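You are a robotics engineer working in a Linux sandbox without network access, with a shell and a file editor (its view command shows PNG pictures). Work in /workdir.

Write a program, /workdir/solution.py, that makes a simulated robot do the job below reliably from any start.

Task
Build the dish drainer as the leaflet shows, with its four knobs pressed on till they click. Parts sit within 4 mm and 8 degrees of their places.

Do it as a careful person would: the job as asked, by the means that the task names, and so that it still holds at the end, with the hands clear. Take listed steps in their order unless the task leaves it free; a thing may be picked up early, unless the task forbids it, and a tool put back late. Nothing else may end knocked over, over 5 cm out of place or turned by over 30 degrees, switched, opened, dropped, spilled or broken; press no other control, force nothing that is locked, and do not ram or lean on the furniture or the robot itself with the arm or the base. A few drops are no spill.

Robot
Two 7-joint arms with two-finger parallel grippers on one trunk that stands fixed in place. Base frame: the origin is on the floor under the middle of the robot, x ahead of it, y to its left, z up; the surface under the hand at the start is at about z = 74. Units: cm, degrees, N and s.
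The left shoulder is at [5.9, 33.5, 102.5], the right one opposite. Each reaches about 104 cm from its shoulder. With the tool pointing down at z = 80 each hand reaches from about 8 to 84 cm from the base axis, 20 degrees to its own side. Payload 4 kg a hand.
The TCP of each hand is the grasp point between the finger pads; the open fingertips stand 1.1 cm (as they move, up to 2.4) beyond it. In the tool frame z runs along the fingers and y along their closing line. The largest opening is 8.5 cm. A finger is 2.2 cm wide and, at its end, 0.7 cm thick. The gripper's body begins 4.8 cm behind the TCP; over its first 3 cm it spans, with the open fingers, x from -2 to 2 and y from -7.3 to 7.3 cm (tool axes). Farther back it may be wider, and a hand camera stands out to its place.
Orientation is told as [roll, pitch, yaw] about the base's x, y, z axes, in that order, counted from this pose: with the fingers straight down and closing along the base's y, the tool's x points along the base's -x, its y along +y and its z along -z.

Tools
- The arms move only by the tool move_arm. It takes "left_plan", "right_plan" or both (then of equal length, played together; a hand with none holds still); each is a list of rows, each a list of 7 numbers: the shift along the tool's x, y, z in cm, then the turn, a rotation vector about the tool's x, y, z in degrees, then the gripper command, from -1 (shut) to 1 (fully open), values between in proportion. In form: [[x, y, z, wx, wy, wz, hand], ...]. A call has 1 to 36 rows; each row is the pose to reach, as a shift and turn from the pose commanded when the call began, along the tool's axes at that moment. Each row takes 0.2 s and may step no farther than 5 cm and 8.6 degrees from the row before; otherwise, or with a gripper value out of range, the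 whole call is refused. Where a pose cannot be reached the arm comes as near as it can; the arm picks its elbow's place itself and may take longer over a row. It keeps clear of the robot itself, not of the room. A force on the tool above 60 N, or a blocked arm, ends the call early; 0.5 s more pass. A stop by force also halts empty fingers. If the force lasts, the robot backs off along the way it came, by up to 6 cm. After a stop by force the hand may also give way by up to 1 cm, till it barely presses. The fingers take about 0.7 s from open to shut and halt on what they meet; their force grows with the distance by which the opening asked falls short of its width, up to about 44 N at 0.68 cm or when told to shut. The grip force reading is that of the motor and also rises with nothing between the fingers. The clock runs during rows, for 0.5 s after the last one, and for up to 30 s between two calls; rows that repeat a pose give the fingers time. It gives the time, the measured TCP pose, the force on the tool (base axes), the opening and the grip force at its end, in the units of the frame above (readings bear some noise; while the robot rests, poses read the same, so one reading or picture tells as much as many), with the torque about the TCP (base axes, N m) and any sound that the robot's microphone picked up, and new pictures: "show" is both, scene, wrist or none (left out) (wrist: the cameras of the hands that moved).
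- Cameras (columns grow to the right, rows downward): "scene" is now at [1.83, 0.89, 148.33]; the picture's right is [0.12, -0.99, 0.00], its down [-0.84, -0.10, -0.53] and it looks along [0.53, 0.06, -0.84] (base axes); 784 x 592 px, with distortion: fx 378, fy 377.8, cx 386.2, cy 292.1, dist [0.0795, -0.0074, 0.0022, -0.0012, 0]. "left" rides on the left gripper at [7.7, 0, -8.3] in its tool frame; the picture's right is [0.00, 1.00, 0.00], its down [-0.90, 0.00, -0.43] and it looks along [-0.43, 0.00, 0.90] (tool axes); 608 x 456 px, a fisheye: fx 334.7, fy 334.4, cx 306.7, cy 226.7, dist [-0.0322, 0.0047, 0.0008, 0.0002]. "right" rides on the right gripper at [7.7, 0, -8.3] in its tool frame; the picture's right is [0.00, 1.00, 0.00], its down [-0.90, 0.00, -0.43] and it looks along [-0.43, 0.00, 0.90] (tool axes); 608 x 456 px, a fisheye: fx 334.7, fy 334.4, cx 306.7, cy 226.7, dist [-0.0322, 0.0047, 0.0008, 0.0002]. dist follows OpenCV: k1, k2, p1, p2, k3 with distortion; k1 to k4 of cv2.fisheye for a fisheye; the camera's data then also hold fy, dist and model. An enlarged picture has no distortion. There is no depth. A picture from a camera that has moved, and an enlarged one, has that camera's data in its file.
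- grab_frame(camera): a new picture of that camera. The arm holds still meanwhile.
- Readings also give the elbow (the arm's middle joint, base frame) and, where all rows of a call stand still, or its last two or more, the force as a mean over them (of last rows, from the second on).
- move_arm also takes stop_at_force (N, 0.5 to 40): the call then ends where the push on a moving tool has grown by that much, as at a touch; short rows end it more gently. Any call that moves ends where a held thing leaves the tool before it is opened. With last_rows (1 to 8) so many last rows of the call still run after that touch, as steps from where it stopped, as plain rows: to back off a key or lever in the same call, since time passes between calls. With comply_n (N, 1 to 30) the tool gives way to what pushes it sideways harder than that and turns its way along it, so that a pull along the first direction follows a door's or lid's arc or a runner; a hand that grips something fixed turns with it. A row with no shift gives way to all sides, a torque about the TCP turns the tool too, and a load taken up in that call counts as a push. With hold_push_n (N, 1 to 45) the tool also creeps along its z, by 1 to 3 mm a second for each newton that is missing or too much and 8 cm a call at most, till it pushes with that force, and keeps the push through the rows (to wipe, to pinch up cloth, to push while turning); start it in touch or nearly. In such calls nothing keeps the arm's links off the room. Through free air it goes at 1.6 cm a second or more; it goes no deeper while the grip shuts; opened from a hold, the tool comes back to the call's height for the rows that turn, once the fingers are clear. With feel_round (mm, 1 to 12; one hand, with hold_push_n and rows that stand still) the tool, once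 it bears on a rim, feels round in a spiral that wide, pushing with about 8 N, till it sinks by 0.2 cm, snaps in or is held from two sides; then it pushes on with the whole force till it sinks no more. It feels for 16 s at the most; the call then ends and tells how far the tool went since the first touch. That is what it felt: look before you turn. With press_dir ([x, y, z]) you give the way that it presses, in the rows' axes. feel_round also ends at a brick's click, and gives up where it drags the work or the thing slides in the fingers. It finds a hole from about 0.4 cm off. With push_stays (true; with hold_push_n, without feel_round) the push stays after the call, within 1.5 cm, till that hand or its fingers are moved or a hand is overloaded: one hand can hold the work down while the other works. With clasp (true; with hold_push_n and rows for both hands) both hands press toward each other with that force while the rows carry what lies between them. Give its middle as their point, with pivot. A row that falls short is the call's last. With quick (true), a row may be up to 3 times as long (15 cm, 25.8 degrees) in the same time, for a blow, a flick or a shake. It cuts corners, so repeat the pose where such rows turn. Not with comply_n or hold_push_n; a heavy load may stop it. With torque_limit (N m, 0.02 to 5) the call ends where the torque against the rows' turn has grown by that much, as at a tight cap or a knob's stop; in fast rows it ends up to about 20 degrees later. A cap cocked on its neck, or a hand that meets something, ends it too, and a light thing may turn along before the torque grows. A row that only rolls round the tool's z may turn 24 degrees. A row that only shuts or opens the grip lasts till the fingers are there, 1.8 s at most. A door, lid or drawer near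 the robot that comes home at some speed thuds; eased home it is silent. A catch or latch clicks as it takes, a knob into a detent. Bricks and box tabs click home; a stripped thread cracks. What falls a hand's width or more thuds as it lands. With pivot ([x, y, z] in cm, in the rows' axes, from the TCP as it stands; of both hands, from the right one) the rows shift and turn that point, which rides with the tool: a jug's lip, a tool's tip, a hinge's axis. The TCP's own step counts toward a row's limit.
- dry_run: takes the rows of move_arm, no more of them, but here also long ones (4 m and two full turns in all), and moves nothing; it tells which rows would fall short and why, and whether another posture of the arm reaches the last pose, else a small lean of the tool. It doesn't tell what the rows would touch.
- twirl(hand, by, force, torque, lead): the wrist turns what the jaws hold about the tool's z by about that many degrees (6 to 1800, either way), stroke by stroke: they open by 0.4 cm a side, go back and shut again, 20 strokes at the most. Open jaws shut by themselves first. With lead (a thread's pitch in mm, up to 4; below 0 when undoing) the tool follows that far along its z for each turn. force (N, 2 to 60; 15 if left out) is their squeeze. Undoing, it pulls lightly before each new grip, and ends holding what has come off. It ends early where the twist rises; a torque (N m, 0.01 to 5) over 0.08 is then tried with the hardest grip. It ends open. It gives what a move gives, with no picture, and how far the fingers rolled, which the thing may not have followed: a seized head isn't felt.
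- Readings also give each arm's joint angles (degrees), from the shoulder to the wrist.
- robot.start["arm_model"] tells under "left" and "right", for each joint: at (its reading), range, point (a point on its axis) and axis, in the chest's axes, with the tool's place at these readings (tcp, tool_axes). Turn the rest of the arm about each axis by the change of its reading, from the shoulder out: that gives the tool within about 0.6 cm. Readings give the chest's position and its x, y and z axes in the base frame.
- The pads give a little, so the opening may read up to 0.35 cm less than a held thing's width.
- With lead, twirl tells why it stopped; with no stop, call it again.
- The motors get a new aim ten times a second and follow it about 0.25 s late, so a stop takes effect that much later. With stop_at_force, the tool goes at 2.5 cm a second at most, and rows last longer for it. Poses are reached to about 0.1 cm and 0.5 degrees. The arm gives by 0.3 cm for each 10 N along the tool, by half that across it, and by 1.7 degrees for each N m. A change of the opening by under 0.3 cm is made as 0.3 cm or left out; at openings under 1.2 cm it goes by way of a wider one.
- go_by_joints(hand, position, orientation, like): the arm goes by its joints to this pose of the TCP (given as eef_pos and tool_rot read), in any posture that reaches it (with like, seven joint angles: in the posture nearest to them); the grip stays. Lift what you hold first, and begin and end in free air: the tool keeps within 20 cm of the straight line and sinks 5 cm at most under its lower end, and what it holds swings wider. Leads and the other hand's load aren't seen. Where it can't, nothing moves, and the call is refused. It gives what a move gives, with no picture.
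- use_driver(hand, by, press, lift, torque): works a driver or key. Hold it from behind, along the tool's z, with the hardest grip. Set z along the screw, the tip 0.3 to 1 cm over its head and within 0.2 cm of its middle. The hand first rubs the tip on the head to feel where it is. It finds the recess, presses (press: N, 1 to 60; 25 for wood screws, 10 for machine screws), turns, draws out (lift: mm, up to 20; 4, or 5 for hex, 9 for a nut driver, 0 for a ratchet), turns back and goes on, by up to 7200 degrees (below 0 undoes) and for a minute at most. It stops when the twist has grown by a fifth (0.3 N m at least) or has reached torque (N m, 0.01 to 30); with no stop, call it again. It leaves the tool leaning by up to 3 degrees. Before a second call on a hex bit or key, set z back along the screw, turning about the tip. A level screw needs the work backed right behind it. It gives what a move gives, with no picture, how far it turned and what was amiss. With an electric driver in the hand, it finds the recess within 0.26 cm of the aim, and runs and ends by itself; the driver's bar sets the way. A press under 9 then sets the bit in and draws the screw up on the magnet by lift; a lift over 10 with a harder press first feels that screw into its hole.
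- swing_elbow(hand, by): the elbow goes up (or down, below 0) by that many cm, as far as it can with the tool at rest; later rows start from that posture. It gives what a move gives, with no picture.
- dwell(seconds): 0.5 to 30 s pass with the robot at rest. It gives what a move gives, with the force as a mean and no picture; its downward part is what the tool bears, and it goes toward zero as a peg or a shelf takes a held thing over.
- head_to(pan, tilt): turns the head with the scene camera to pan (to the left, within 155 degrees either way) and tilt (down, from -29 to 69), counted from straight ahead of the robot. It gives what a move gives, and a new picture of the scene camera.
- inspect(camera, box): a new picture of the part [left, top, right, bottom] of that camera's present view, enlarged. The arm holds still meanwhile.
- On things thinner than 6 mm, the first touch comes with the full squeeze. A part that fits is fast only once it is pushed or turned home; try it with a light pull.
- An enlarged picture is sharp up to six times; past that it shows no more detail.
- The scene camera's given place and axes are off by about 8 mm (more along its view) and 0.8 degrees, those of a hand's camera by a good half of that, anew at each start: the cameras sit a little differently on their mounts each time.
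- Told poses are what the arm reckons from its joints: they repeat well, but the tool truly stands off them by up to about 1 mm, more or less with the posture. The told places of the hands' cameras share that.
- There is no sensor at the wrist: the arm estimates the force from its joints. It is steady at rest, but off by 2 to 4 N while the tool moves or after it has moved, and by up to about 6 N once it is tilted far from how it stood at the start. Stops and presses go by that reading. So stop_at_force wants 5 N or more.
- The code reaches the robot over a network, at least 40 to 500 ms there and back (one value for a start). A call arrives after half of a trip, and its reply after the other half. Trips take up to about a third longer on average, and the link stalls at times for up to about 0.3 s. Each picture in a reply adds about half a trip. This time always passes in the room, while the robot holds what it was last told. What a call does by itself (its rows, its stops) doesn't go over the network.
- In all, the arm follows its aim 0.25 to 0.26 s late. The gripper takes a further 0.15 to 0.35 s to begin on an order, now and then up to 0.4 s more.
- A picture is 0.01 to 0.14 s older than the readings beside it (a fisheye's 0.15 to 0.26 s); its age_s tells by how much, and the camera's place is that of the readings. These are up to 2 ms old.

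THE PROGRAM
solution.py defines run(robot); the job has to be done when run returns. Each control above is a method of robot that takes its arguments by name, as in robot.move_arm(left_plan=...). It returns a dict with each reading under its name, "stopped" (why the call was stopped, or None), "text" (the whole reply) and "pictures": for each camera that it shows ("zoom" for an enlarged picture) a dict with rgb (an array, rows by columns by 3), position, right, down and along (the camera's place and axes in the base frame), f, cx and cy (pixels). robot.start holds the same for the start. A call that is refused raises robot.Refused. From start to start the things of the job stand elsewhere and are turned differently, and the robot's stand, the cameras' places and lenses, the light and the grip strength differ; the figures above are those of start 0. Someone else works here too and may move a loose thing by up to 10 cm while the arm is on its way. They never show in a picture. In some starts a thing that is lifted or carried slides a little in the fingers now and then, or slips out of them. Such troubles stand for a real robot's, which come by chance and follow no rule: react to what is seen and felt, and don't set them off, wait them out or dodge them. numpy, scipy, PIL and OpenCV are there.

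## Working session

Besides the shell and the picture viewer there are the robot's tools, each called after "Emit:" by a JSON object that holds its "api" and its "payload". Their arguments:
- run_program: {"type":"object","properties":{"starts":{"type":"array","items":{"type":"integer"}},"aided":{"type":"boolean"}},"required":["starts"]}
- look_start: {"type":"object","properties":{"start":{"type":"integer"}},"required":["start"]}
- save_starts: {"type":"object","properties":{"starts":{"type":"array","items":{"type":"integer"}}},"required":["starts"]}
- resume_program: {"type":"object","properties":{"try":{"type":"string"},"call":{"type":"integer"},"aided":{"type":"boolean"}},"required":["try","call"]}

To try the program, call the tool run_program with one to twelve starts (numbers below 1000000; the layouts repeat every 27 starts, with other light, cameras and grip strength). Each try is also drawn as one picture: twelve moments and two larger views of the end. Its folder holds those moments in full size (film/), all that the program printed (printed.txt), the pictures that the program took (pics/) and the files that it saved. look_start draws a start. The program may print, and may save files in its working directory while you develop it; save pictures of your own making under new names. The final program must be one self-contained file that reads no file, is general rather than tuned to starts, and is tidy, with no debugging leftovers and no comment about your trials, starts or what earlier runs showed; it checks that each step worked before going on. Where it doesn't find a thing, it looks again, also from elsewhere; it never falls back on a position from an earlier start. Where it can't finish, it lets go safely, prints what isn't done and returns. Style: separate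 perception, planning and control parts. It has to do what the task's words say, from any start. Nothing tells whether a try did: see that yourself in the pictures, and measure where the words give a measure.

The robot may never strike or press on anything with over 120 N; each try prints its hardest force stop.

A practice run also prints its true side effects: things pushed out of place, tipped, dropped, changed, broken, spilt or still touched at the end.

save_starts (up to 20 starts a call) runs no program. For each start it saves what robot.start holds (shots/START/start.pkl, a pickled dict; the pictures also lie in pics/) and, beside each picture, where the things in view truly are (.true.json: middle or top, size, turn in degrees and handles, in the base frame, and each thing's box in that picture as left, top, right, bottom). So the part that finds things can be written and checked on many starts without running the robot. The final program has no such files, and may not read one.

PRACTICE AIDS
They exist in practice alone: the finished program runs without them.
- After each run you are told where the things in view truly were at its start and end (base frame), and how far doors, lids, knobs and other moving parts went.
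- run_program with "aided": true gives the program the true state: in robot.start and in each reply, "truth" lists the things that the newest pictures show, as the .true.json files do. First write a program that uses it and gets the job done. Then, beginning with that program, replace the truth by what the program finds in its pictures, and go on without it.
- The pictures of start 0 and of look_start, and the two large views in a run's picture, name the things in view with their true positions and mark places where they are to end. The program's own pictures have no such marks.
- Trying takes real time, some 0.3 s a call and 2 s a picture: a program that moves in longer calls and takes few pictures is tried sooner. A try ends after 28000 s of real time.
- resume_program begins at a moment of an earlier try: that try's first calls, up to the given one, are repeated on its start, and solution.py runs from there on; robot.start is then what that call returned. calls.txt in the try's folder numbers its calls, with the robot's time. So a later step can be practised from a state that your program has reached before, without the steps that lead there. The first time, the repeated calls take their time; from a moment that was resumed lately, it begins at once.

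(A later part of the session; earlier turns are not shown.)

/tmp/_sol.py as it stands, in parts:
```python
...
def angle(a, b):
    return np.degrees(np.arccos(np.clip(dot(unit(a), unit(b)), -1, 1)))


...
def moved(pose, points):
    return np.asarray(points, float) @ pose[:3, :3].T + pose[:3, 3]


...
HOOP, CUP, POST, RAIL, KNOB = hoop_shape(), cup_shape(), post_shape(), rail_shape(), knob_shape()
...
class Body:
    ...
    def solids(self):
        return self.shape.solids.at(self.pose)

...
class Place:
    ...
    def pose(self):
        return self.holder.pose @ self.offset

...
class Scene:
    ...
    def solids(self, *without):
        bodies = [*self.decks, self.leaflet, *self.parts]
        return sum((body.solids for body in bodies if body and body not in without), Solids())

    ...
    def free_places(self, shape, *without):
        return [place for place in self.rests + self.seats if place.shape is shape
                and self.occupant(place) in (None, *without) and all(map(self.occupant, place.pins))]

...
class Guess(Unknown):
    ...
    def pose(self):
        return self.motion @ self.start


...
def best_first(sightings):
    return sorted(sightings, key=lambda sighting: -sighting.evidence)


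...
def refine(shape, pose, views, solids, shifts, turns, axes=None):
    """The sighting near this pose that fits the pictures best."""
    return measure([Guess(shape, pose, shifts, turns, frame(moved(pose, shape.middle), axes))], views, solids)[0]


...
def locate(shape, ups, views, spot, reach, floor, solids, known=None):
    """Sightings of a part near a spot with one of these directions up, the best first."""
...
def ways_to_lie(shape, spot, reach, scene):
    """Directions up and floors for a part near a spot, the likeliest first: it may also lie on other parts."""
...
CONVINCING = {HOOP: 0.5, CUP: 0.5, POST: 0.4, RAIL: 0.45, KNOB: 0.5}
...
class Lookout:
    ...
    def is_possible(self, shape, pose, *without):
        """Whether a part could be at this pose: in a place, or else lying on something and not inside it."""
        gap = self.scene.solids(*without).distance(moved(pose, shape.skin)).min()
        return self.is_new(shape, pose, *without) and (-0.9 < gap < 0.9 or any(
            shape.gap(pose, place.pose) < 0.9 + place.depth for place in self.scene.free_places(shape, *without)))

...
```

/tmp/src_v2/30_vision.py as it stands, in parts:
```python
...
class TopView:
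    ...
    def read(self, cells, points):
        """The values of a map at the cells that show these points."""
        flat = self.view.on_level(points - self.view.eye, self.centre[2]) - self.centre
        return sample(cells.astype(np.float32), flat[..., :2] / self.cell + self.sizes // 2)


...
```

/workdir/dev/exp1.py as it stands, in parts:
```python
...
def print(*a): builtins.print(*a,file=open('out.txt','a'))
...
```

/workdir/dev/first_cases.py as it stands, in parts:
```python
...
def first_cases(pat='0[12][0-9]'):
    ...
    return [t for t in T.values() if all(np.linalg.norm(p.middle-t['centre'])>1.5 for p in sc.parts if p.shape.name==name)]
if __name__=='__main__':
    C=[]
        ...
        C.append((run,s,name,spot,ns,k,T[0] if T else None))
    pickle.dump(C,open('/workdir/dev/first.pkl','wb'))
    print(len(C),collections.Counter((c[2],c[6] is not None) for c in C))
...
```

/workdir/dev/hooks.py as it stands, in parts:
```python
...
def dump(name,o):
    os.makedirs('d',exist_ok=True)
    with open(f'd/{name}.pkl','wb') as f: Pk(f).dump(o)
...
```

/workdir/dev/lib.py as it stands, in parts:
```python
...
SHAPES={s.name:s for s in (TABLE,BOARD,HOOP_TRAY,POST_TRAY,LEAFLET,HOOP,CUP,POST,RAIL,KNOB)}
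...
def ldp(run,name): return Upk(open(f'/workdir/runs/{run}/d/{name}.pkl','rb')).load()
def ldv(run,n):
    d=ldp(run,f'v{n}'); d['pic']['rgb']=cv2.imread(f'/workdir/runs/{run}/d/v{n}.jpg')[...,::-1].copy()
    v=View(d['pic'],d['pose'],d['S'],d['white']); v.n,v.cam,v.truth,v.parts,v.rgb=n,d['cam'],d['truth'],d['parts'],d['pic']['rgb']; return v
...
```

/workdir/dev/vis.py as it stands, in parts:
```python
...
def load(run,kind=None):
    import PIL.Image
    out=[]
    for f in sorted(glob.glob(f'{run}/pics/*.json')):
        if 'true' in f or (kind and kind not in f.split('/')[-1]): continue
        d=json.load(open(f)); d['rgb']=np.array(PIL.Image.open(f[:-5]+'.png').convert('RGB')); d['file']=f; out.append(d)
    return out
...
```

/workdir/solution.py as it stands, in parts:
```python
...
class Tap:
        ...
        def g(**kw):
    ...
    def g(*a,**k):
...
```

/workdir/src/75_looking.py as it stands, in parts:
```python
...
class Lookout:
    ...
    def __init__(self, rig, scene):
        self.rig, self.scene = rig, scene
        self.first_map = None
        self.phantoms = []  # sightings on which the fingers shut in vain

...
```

```bash
cd /workdir; cat src/50_motion*
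```

```text
# ======================================================================================
# Planning: reach, room for the hand, paths
# ======================================================================================

DOWN = np.diag([-1.0, 1.0, -1.0])  # the tool's axes at roll, pitch and yaw 0
ROW_STEP, ROW_TURN = 4.0, 7.0
WIDE_OPEN = 8.5
MAST = Solids.rod((-2, 0, 70), (-2, 0, 145), 4) + Solids.rod((0, 0, 141), (0, 0, 156), 9)


def tool_pose(position, tilt, heading):
    return frame(position, rotation(tilt) @ rotation(heading * Z) @ DOWN)


def ramp(values, start, end):
    """0 up to the start, 1 at the end and endless beyond it."""
    share = np.maximum((values - start) / (end - start), 0)
    return np.where(share > 1, np.inf, share ** 2)


def signed_angle(a, b, about):
    return np.degrees(np.arctan2(dot(np.cross(a, b), about), dot(a, b)))


def joint_angles(links, hinges):
    """The twists and bends of a chain, from the directions of its four links and five hinges."""
    twists = [signed_angle(a, b, link) for a, b, link in zip(hinges, hinges[1:], links)]
    bends = [signed_angle(a, b, hinge) for a, b, hinge in zip(links, links[1:], hinges[1:])]
    return np.stack([*itertools.chain(*zip(twists, bends)), twists[-1]], -1)


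class Reach:
    """An arm's kinematics: which postures reach a pose, and how the joints follow a path."""
    SWIVELS = np.array([15.0, 35.0, -5.0, 55.0])  # how far outward the elbow may stand
    MARGINS = np.array([12, 8, 12, 5, 15, 4, 12])  # kept from the joints' limits
    THICKNESS = 5.5

    def __init__(self, start, side):
        model, chest = start["arm_model"][side], frame(start["chest position"], np.array(start["chest axes"]).T)
        self.at, self.limits = np.array(model["at"]), np.array(model["range"]).T
        self.points, self.axes = moved(chest, model["point"]), unit(model["axis"]) @ chest[:3, :3].T
        self.tool = chest @ frame(model["tcp"], Rotation.from_matrix(np.array(model["tool_axes"]).T).as_matrix())
        links = np.diff([*self.points[1::2], self.tool[:3, 3]], axis=0)
        self.upper_arm, self.forearm, self.hand = np.linalg.norm(links, axis=1)
        self.shoulder, self.outward = self.points[1], np.sign(self.points[1, 1])
        self.longest = self.upper_arm + self.forearm - 0.7
        self.signs = np.ones(7)
        self.signs[::2] = np.sign(dot(self.axes[::2], np.array([Z, *links])))
        self.offsets = self.at - self.signs * joint_angles(self.axes[::2] * self.signs[::2, None],
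                                                           [Y, *self.axes[1::2], self.tool[:3, 1]])
        self.parking = tool_pose((42, 48 * self.outward, 104), -30 * self.outward * X, -90 * self.outward)
        self.body = MAST

    def wrist(self, poses):
        return poses[..., :3, 3] - self.hand * poses[..., :3, 2]

    def chain(self, joints):
        """The tool's pose, and a point and the direction of each joint's axis."""
        turns = np.tile(np.eye(4), (7, 1, 1))
        turns[:, :3, :3] = rotation(self.axes * (joints - self.at)[:, None])
        turns[:, :3, 3] = self.points - dot(turns[:, :3, :3], self.points[:, None])
        turns = np.array(list(itertools.accumulate(turns, np.matmul)))
        return (turns[-1] @ self.tool, dot(turns[:, :3, :3], self.points[:, None]) + turns[:, :3, 3],
                dot(turns[:, :3, :3], self.axes[:, None]))

    def follow(self, joints, poses):
        """The joint angles at each pose of a path: the robot moves its joints as little as it can."""
        found = []
        for pose in poses:
            for _ in range(2):
                tool, points, axes = self.chain(joints)
                slopes = np.hstack([np.cross(axes, tool[:3, 3] - points) / 30, axes]).T
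                miss = [*np.degrees(pose[:3, 3] - tool[:3, 3]) / 30, *rotation_vector(pose[:3, :3] @ tool[:3, :3].T)]
                joints = joints + slopes.T @ np.linalg.solve(slopes @ slopes.T + 1e-5 * np.eye(6), miss)
            found.append(joints)
        return np.array(found)

    def spare(self, postures, solids):
        """What each posture has to spare: to the limits, to straight joints, in elbow height and in room."""
        corners = np.array([[*points[1::2], tool[:3, 3] - 14 * tool[:3, 2]]
                            for tool, points, _ in map(self.chain, postures)])
        spine = np.linspace(corners[:, :-1], corners[:, 1:], 8).reshape(-1, 3)
        gaps = (solids + self.body).distance(spine, 10).reshape(8, -1, 3).min((0, 2)) - self.THICKNESS - 1.5
        return np.c_[np.minimum(postures - self.limits[0], self.limits[1] - postures) - self.MARGINS,
                     postures[:, [3, 5]] - 12, corners[:, 1, 2] - self.shoulder[2] - 8, gaps]

    def can_take(self, joints, postures, solids):
        """Whether the arm can go on from these joint angles through these postures."""
        spare = self.spare(np.vstack([joints, postures]), solids)
        return (spare[1:] >= np.minimum(spare[0] - 1, 0)).all() and (spare[-1] >= np.minimum(spare[0], 0)).all()

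    def can_follow(self, joints, poses, solids):
        return self.can_take(joints, self.follow(joints, poses), solids)

    def starts_for(self, pose, onward, solids):
        """The postures at a pose from which the arm can go onward through further poses."""
        return (joints for joints in self.postures(pose)
                if (self.spare(np.vstack([joints, *self.follow(joints, onward)]), solids) >= 0).all())

    def _postures(self, poses):
        """Rough joint angles and their strain for each pose and swivel."""
        line = (self.wrist(poses) - self.shoulder)[:, None]
        length, way = np.linalg.norm(line, axis=-1, keepdims=True), unit(line)
        along = (self.upper_arm ** 2 - self.forearm ** 2 + length ** 2) / (2 * length)
        swivels = np.radians(self.SWIVELS)[:, None]
        aside = np.cos(swivels) * unit(Z - way[..., 2:] * way) + np.sin(swivels) * self.outward * unit(np.cross(Z, way))
        elbow = along * way + aside * np.sqrt(np.maximum(self.upper_arm ** 2 - along ** 2, 1))
        links = [Z, unit(elbow), unit(line - elbow), poses[:, None, :3, 2]]
        hinges = [unit(np.cross(a, b)) for a, b in zip(links, links[1:])]
        hinges[0] = np.where(dot(hinges[0], hinges[1])[..., None] < -0.5, -hinges[0], hinges[0])
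        joints = (self.offsets + self.signs * joint_angles(links, [Y, *hinges, poses[:, None, :3, 1]]) + 180) % 360 - 180
        margins = np.minimum(joints - self.limits[0], self.limits[1] - joints) - self.MARGINS
        return joints, (ramp(-margins, -np.array([40, 20, 40, 12, 50, 18, 40]), -2).sum(-1)
                        + ramp(-joints[..., 5], -35, -15) + 2 * ramp(length[..., 0], self.longest - 5, self.longest)
                        + 0.15 * np.arange(len(self.SWIVELS)) + np.abs(joints[..., 6]) / 1000)

    def strain(self, poses):
        """How near the arm is to its limits at each pose: 0 at ease, endless out of reach."""
        return self._postures(poses)[1].min(1)

    def postures(self, pose):
        """Joint angles that put the tool at a pose, the easiest first."""
        joints, strains = (found[0] for found in self._postures(pose[None]))
        return [self.follow(joints[i], [pose])[0] for i in np.argsort(strains) if np.isfinite(strains[i])]

    def solids(self, joints):
        """The arm without its hand."""
        corners = [self.shoulder - 30 * Z, *self.chain(joints)[1][1::2]]
        return sum((Solids.rod(a, b, self.THICKNESS) for a, b in zip(corners, corners[1:])), Solids())

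    def leaned_into_reach(self, pose):
        """The pose, leaned about the TCP as far as is needed to bring the wrist within reach."""
        axis = unit(np.cross(pose[:3, 3] - self.shoulder, Z))
        for _ in range(30):
            length = np.linalg.norm(self.wrist(pose) - self.shoulder)
            if 30 <= length <= self.longest:
                break
            pose = frame(pose[:3, 3], rotation(axis if length > 30 else -axis) @ pose[:3, :3])
        return pose


def reaches_of(start):
    """Both arms' kinematics, each keeping clear of the other arm as it stands when parked."""
    reaches = {side: Reach(start, side) for side in ("left", "right")}
    for reach, other in itertools.permutations(reaches.values()):
        reach.body += (other.solids(other.postures(other.parking)[0])
                       + sum(hand_solids(WIDE_OPEN), Solids()).at(other.parking))
    return reaches


@functools.lru_cache(None)
def hand_points(opening):
    """Points on the hand in the tool frame, the gap that each should keep, and balls that enclose them."""
    skins = [solids.skin(spacing) for solids, spacing in zip(hand_solids(opening), (0.6, 1.0, 2.0, 1.4))]
    points, gaps = np.vstack(skins), np.repeat((0.04, 0.25, 0.9, 0.7), [len(skin) for skin in skins])
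    ball = np.unique(points // (5, 4, 3), axis=0, return_inverse=True)[1].ravel()
    centres = np.array([points[ball == i].mean(0) for i in range(ball.max() + 1)])
    radii = np.zeros(len(centres))
    np.maximum.at(radii, ball, np.linalg.norm(points - centres[ball], axis=1) + gaps)
    return points, gaps, ball, centres, radii


def room(solids, pose, opening, load=None, enough=1.0):
    """The least spare gap between the solids and the hand with its load, as far as it is below enough."""
    points, gaps, ball, centres, radii = hand_points(round(opening, 1))
    close = (solids.distance(moved(pose, centres), 6.0) - radii < enough)[ball]
    spare = [enough]
    if close.any():
        spare.append((solids.distance(moved(pose, points[close]), enough + 1) - gaps[close]).min())
    if load is not None:
        spare.append(solids.distance(moved(pose, load), enough).min())
    return min(spare)


def has_room(solids, poses, opening, spare=0.0):
    return all(room(solids, pose, opening, enough=spare) >= spare for pose in poses)


def straight(start, end, step=ROW_STEP, turn_step=ROW_TURN):
    """Poses from one, not included, to another."""
    way, twist = end[:3, 3] - start[:3, 3], rotation_vector(end[:3, :3] @ start[:3, :3].T)
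    count = int(max(np.linalg.norm(way) / step, np.linalg.norm(twist) / turn_step)) + 1
    return [frame(start[:3, 3] + share * way, rotation(share * twist) @ start[:3, :3])
            for share in np.arange(1, count + 1) / count]


def through(start, *corners, step=ROW_STEP):
    return [pose for a, b in zip((start, *corners), corners) for pose in straight(a, b, step)]


def attitude(pose):
    """A tool pose's tilt and heading."""
    tilt = swing(-Z, pose[:3, 2])
    ahead = -rotation(-tilt) @ pose[:3, 0]
    return tilt, np.degrees(np.arctan2(ahead[1], ahead[0]))


def within_reach(reach, start, poses):
    """A path with the tool leaned where the arm would fall short; its end stays."""
    path = [start]
    for pose in [reach.leaned_into_reach(pose) for pose in poses[:-1]] + [poses[-1]]:
        if max(difference(path[-1], pose)) > 0.02:
            path += straight(path[-1], pose)
    return path[1:] or [poses[-1]]


def crossing(reach, start, end, height, bow, long_way):
    """Poses that go up to a height, across in a bow toward the robot, and down to the end."""
    (tilt, heading), (last_tilt, last_heading) = attitude(start), attitude(end)
    roll = (last_heading - heading + 180) % 360 - 180
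    roll -= 360 * np.sign(roll) * long_way
    first, last = (np.array([*pose[:2, 3], max(height, pose[2, 3])]) for pose in (start, end))
    turning = np.hypot(roll, np.linalg.norm(last_tilt - tilt))
    count = int(max((np.linalg.norm(last - first) + 2 * abs(bow)) / ROW_STEP, turning / ROW_TURN) * 1.05) + 1
    across = [tool_pose(first + share * (last - first) - bow * np.sin(np.pi * share) * X,
                        tilt + share * (last_tilt - tilt), heading + share * roll)
              for share in np.arange(1, count + 1) / count]
    return within_reach(reach, start, straight(start, frame(first, start[:3, :3])) + across + straight(across[-1], end))


def find_path(reach, joints, start, end, solids, opening, load=None, onward=()):
    """The lowest crossing that keeps clear of the solids and lets the arm go onward, or None."""
    around = solids + reach.body
    least = min(room(around, pose, opening, load) for pose in (start, end)) - 0.1
    failures = collections.Counter()

    def is_clear(pose):
        aside = min(np.linalg.norm(pose[:2, 3] - p[:2, 3]) for p in (start, end))
        return room(around, pose, opening, load) >= min(1.0, least + 0.2 * aside)

    for backs, bow, rise, long_way in itertools.product(((0, 0), (0, 8), (8, 0), (8, 8)), (0, 10, -10),
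                                                        (0, 2, 4, 7, 10, 14, 19, 26, 34), (False, True)):
        if failures[long_way, bow] < 2:
            first, last = (pose @ shift(0, 0, -back) for pose, back in zip((start, end), backs))
            height = min(start[2, 3], end[2, 3]) + rise
            path = straight(start, first) + crossing(reach, first, last, height, bow, long_way) + straight(last, end)
            if not reach.can_follow(joints, [*path, *onward], Solids()):
                failures[long_way, bow] += 1
            elif (all(is_clear(pose) for a, b in zip([start] + path, path) for pose in straight(a, b, 1.5, 3.0))
                  and reach.can_follow(joints, path, solids)):
                return path
    return None


def find_swing(reach, joints, start, end, solids, opening, onward=()):
    """A way to a new posture: poses up into free air, postures there, and poses down to the end; or None."""
    around = solids + reach.body

    def climb(posture, pose, back, height):
        clear = pose @ shift(0, 0, -back)
        path = within_reach(reach, pose, through(pose, clear, raised(clear, max(height - clear[2, 3], 0))))
        postures = reach.follow(posture, path)
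        least = room(around, pose, opening, enough=0.5) - 0.1
        if reach.can_take(posture, postures, solids) and has_room(around, path, opening, least):
            return path, postures[-1]
        return None

    goals = list(reach.starts_for(end, onward, solids))
    home = reach.postures(reach.parking)[:1]
    for via, height, goal in itertools.product(([], home), (98, 106, 114), goals):
        up, down = (climb(posture, pose, 0, height) or climb(posture, pose, 10, height)
                    for posture, pose in ((joints, start), (goal, end)))
        if up and down:
            corners = [up[1], *via, down[1]]
            stages = [stage for a, b in zip(corners, corners[1:])
                      for stage in np.linspace(a, b, int(np.abs(b - a).max() / 60) + 2)[1:]]
            sweep = np.vstack([np.linspace(a, b, 9)[1:] for a, b in zip([up[1]] + stages, stages)])
            if (reach.can_take(up[1], sweep, solids)
                    and has_room(around, [reach.chain(posture)[0] for posture in sweep], opening, 2.0)):
                return up[0], stages, down[0][::-1] + [end]
    return None
```

```bash
cd /workdir; cp -r src /tmp/src_v5; cat > dev/first_test.py <<'E'
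# first_test.py TAG [names] : first stage of sight on saved cases
import sys; __name__='x'
exec(open('/workdir/dev/first_cases.py').read())
import multiprocessing as mp
C=pickle.load(open('/workdir/dev/first.pkl','rb'))
def old(lk,shape,views,spot,reach):
    scene=lk.scene; solids,known=scene.solids(),scene.solids(*scene.decks)
    places=[p for p in scene.free_places(shape) if np.linalg.norm((p.pose[:3,3]-spot)[:2])<reach]
    S=[refine(shape,pose,views,solids,.3,3) for p in places for pose in p.stances]
    for ups,floor in ways_to_lie(shape,spot,reach,scene):
        S+=locate(shape,ups,views,spot,reach,floor,solids,known)
        S=best_first(s for s in S if lk.is_possible(shape,s.pose))
        if S and S[0].support>CONVINCING[shape]+.2: break
    return S
def one(i):
    run,s,name,spot,ns,k,T=C[i]; shape=SHAPES[name]; V=[ldv(run,n) for n in ns]; job=ldp(run,f's{s}'); lk=job.lookout
    if not hasattr(lk,'phantoms'): lk.phantoms=[]
    t=time.time(); reach=min(shape.radius+3,9)
    S=old(lk,shape,V,spot,reach) if sys.argv[1]=='old' else lk.candidates(shape,spot,reach,V)
    return i,[(x.pose,x.support,x.evidence,x.seen) for x in S],time.time()-t
def good(shape,p,T):
    if not T: return False
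    a=angle(p[:3,2],Z); d=abs(a-T['tilt'])
    if shape is RAIL or shape is KNOB: d=min(d,abs(180-a-T['tilt']))
    return np.linalg.norm(moved(p,shape.middle)-T['centre'])<.8 and d<14
def report(R,verbose=True):
    n=collections.Counter()
    for i,S,t in R:
        run,s,name,spot,ns,k,T=C[i]; shape=SHAPES[name]; g=[good(shape,x[0],T) for x in S]
        rank=g.index(True) if True in g else -1; n[name,'none' if not T else 'top' if rank==0 else 'low' if rank>0 else 'MISS']+=1; n['secs']+=round(t)
        f=lambda x:f'{moved(x[0],shape.middle).round(1)} t{angle(x[0][:3,2],Z):.0f} s{x[1]:.2f} e{x[2]:.0f}'
        if verbose and ((T and rank) or (not T and S and S[0][1]>CONVINCING[shape])): print(i,run,ns,name,'rank',rank,T and (T['centre'],T['tilt']),'| top',S and f(S[0]),'| true',rank>0 and f(S[rank]))
    print(sorted(n.items(),key=str))
if sys.argv[1]!='lib':
    sel=sys.argv[2].split(',') if len(sys.argv)>2 else None
    I=[i for i,c in enumerate(C) if not sel or c[2] in sel or str(i) in sel]
    import __main__; __main__.one=one; one.__module__='__main__'
    with mp.get_context('fork').Pool(2) as p: R=p.map(one,I,1)
    pickle.dump(R,open(f'/tmp/first_{sys.argv[1]}.pkl','wb')); report(R)
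E
time OMP_NUM_THREADS=1 python dev/first_test.py old
```

```text
Still running in the background as job /tmp/bash_jobs.1000/18f138467084 (pid 11247).
```

```bash
cat /tmp/bash_jobs.1000/18f138467084/std{out,err} | sed -E 's/ +/ /g' | cut -c1-210
```

```text
0 018_start48 [610, 611] knob rank -1 None | top [ 78.5 -25.7 74.6] t4 s0.86 e52 | true False
4 018_start8 [558, 559] knob rank -1 None | top [ 44. -32. 76.3] t2 s0.92 e67 | true False
5 019_start12 [167, 168] hoop rank 1 ([50.2, 21.0, 76.1], 90) | top [50.7 20.9 75.4] t82 s0.68 e63 | true [50.3 20.9 75.5] t87 s0.71 e59
7 019_start2 [623, 624] knob rank -1 None | top [ 50.7 -41.1 74.9] t178 s0.73 e77 | true False
9 019_start3 [124, 125] hoop rank -1 ([43.4, 24.4, 79.3], 0) | top [47.9 21.1 80.2] t166 s0.47 e40 | true False
13 019_start3 [422, 423] post rank -1 None | top [40.1 -8.7 78.6] t164 s0.43 e14 | true False
14 019_start3 [429, 430] post rank -1 None | top [ 39. -15.8 74.4] t90 s0.82 e44 | true False
22 019_start45 [520, 521] knob rank -1 None | top [ 60. -24.8 76.1] t0 s0.91 e58 | true False
24 019_start45 [620, 621] knob rank -1 None | top [ 27. -18.7 76.8] t88 s0.58 e12 | true False
35 020_start114 [389, 390] post rank 1 ([53.2, -11.5, 76.2], 93) | top [ 60.7 -12.4 82.1] t17 s0.57 e43 | true [ 53.3 -11.3 75.9] t100 s0.50 e36
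36 020_start114 [396, 397] post rank -1 ([53.2, -11.5, 76.2], 93) | top [ 53.9 -11.7 75. ] t87 s0.63 e46 | true False
39 020_start115 [867, 868] hoop rank -1 ([50.3, 13.8, 81.1], 3) | top [44.9 8.1 80. ] t177 s0.42 e14 | true False
40 020_start115 [874, 875] hoop rank -1 ([50.3, 13.8, 81.1], 3) | top [59.5 9.9 87.6] t60 s0.70 e49 | true False
44 020_start119 [122, 123] hoop rank -1 ([49.6, 19.5, 79.7], 0) | top [49.9 14.8 83.7] t87 s0.44 e32 | true False
45 020_start119 [129, 130] hoop rank -1 None | top [54.1 28.2 80.4] t152 s0.51 e51 | true False
46 020_start119 [136, 137] hoop rank -1 ([49.6, 19.5, 79.7], 0) | top [55.1 26.5 79.4] t7 s0.52 e40 | true False
48 020_start119 [147, 148] hoop rank -1 ([49.6, 19.5, 79.7], 0) | top [62.5 14.3 80.7] t16 s0.43 e23 | true False
49 020_start119 [157, 158] hoop rank -1 ([49.6, 19.5, 79.7], 0) | top [55.5 27.5 81.8] t62 s0.43 e23 | true False
50 020_start119 [170, 171] hoop rank -1 ([49.6, 19.5, 79.7], 0) | top [53.9 26.1 79.7] t92 s0.68 e39 | true False
54 020_start119 [758, 759] knob rank -1 None | top [ 60.1 -20.5 76. ] t1 s0.96 e69 | true False
55 020_start119 [870, 871] knob rank -1 None | top [ 60.6 -19.3 76.4] t96 s0.86 e69 | true False
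61 020_start124 [464, 465] rail rank 8 ([51.0, -29.6, 77.7], 91) | top [ 52. -29.2 77.8] t89 s0.59 e104 | true [ 50.6 -29.8 78. ] t88 s0.38 e14
63 020_start130 [119, 120] hoop rank -1 ([42.4, 8.5, 76.6], 100) | top [43. 8.6 75.9] t92 s0.68 e109 | true False
64 020_start130 [180, 181] hoop rank -1 ([49.0, 10.1, 79.7], 0) | top [50.3 10.4 79.8] t6 s0.47 e35 | true False
66 020_start130 [194, 195] hoop rank -1 ([49.0, 10.1, 79.7], 0) | top [51.2 9.8 79.5] t6 s0.50 e38 | true False
68 020_start130 [210, 211] hoop rank -1 ([49.0, 10.1, 79.7], 0) | top [53. 10.4 79. ] t7 s0.50 e36 | true False
70 020_start130 [769, 770] rail rank -1 ([42.3, -23.6, 76.8], 24) | top [ 42.5 -23.6 76.5] t1 s0.66 e115 | true False
80 020_start131 [658, 659] knob rank -1 None | top [ 63.1 -31. 76.2] t3 s0.93 e78 | true False
85 020_start132 [332, 333] hoop rank 2 ([54.8, 8.1, 79.7], 8) | top [52.3 -7.8 81.1] t122 s0.46 e32 | true [54.9 7.8 80. ] t12 s0.53 e28
87 020_start132 [413, 414] hoop rank 6 ([54.7, 8.8, 79.7], 7) | top [51.7 5. 78.8] t175 s0.59 e54 | true [55.1 8.2 79.6] t9 s0.46 e25
93 020_start132 [886, 887] hoop rank 19 ([54.6, 11.3, 79.7], 8) | top [61.3 11.2 89.3] t132 s0.61 e43 | true [54.4 11.1 79.5] t8 s0.01 e-1
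95 020_start132 [902, 903] hoop rank -1 ([54.6, 11.3, 79.7], 8) | top [68.6 13.6 81.2] t57 s0.71 e81 | true False
98 020_start132 [955, 956] hoop rank -1 None | top [65.1 17.7 79.7] t0 s0.71 e69 | true False
100 020_start132 [969, 970] hoop rank -1 None | top [66.7 15.6 79.5] t9 s0.65 e74 | true False
105 021_start111 [346, 347] post rank -1 ([50.8, -16.5, 80.2], 0) | top [ 53. -18.5 78.5] t170 s0.54 e34 | true False
106 021_start111 [353, 354] post rank -1 ([50.8, -16.5, 80.2], 0) | top [ 58.5 -15.7 74.5] t89 s0.65 e32 | true False
107 021_start111 [360, 361] post rank -1 ([50.8, -16.5, 80.2], 0) | top [ 39.1 -15.7 75.1] t85 s0.43 e18 | true False
110 021_start114 [379, 380] post rank -1 ([56.1, -8.8, 79.0], 0) | top [ 62.3 -18.6 80.4] t166 s0.46 e19 | true False
111 021_start114 [386, 387] post rank -1 ([56.1, -8.8, 79.0], 0) | top [ 48.7 -10.7 74.7] t89 s0.61 e33 | true False
112 021_start114 [393, 394] post rank -1 ([56.1, -8.8, 79.0], 0) | top [57.8 -7.8 80.8] t5 s0.39 e13 | true False
114 021_start115 [229, 230] cup rank -1 ([54.3, 14.4, 86.0], 58) | top [54.5 14.4 85.6] t99 s0.46 e19 | true False
117 021_start115 [568, 569] knob rank -1 None | top [ 58.9 -19.6 76.1] t2 s0.93 e76 | true False
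118 021_start115 [610, 611] knob rank -1 None | top [44.7 17. 76.6] t5 s0.76 e43 | true False
119 021_start125 [143, 144] hoop rank -1 ([57.7, 16.9, 76.1], 90) | top [58.3 17.5 75.3] t86 s0.52 e28 | true False
120 021_start125 [150, 151] hoop rank -1 None | top [46.4 27.4 74.6] t90 s0.86 e27 | true False
121 021_start130 [162, 163] hoop rank 1 ([51.9, 13.2, 76.2], 72) | top [52.6 13.4 75.6] t89 s0.61 e74 | true [52. 13.2 75.9] t78 s0.56 e69
122 021_start130 [169, 170] hoop rank -1 None | top [38.7 24.1 74.7] t91 s0.89 e51 | true False
128 021_start132 [651, 652] knob rank -1 None | top [50.8 4.7 75.9] t5 s0.87 e24 | true False
[('secs', 2311), (('cup', 'MISS'), 1), (('cup', 'none'), 1), (('cup', 'top'), 4), (('hoop', 'MISS'), 14), (('hoop', 'low'), 5), (('hoop', 'none'), 20), (('hoop', 'top'), 19), (('knob', 'none'), 22), (('knob', '

real	19m20.068s
user	35m48.145s
sys	1m49.101s
```

```bash
cd /workdir; cat > /tmp/prof.py <<'E'
import sys; sys.argv=['x','lib']
exec(open('/workdir/dev/first_test.py').read())
import cProfile,pstats
sys.argv[1]='old'
R=pickle.load(open('/tmp/first_old.pkl','rb')); print([(i,C[i][2][0],round(t)) for i,S,t in R if t>25])
cProfile.run('one(119);one(105)','/tmp/p'); pstats.Stats('/tmp/p').sort_stats('cumtime').print_stats(26)
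E
OMP_NUM_THREADS=1 python /tmp/prof.py | sed -E 's/ +/ /g' | cut -c1-700
```

```text
[(2, 'h', 44), (5, 'h', 42), (9, 'h', 42), (13, 'p', 25), (34, 'h', 46), (35, 'p', 26), (39, 'h', 55), (40, 'h', 48), (41, 'h', 51), (42, 'h', 42), (43, 'h', 61), (44, 'h', 48), (45, 'h', 43), (46, 'h', 46), (47, 'h', 43), (48, 'h', 45), (49, 'h', 41), (50, 'h', 37), (51, 'h', 45), (57, 'p', 26), (61, 'r', 49), (63, 'h', 44), (64, 'h', 45), (65, 'h', 43), (66, 'h', 45), (67, 'h', 46), (68, 'h', 46), (82, 'h', 41), (83, 'h', 39), (84, 'h', 38), (85, 'h', 38), (86, 'h', 38), (87, 'h', 42), (89, 'h', 37), (90, 'h', 37), (93, 'h', 47), (94, 'h', 43), (96, 'h', 46), (99, 'h', 45), (100, 'h', 55), (113, 'p', 25), (119, 'h', 44), (121, 'h', 45)]
Fri Dec 25 16:52:38 2026 /tmp/p

 16853393 function calls (16847600 primitive calls) in 66.760 seconds

 Ordered by: cumulative time
 List reduced from 363 to 26 due to restriction <26>

 ncalls tottime percall cumtime percall filename:lineno(function)
 1 0.000 0.000 66.761 66.761 {built-in method builtins.exec}
 1 0.000 0.000 66.761 66.761 <string>:1(<module>)
 2 0.000 0.000 66.761 33.380 <string>:15(one)
 2 0.003 0.002 66.682 33.341 <string>:6(old)
 22 0.014 0.001 62.814 2.855 /tmp/_sol.py:1110(locate)
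 140 0.002 0.000 36.746 0.262 /tmp/_sol.py:908(refine)
 140 0.009 0.000 36.731 0.262 /tmp/_sol.py:900(measure)
 140 0.367 0.003 30.950 0.221 /tmp/_sol.py:831(scan)
 420 1.771 0.004 30.516 0.073 /tmp/_sol.py:811(rate)
 22 2.195 0.100 24.646 1.120 /tmp/_sol.py:938(search)
 1533 5.593 0.004 18.455 0.012 /tmp/_sol.py:632(edge_fields)
 570815 16.375 0.000 16.375 0.000 {method 'reduce' of 'numpy.ufunc' objects}
 19620 2.174 0.000 13.620 0.001 /tmp/_sol.py:157(hide)
 153123 0.092 0.000 10.401 0.000 {method 'sum' of 'numpy.ndarray' objects}
 17130 1.614 0.000 7.512 0.000 /tmp/_sol.py:291(outline)
 2368 0.068 0.000 5.800 0.002 /tmp/_sol.py:687(visible)
 11788 3.269 0.000 4.967 0.000 /tmp/_sol.py:668(project)
 26926 1.161 0.000 4.025 0.000 /tmp/_sol.py:141(_distances)
 140 0.174 0.001 4.023 0.029 /tmp/_sol.py:767(fit)
 344 0.011 0.000 3.768 0.011 /tmp/_sol.py:888(of)
227103/221463 0.113 0.000 3.662 0.000 {built-in method builtins.sorted}
```

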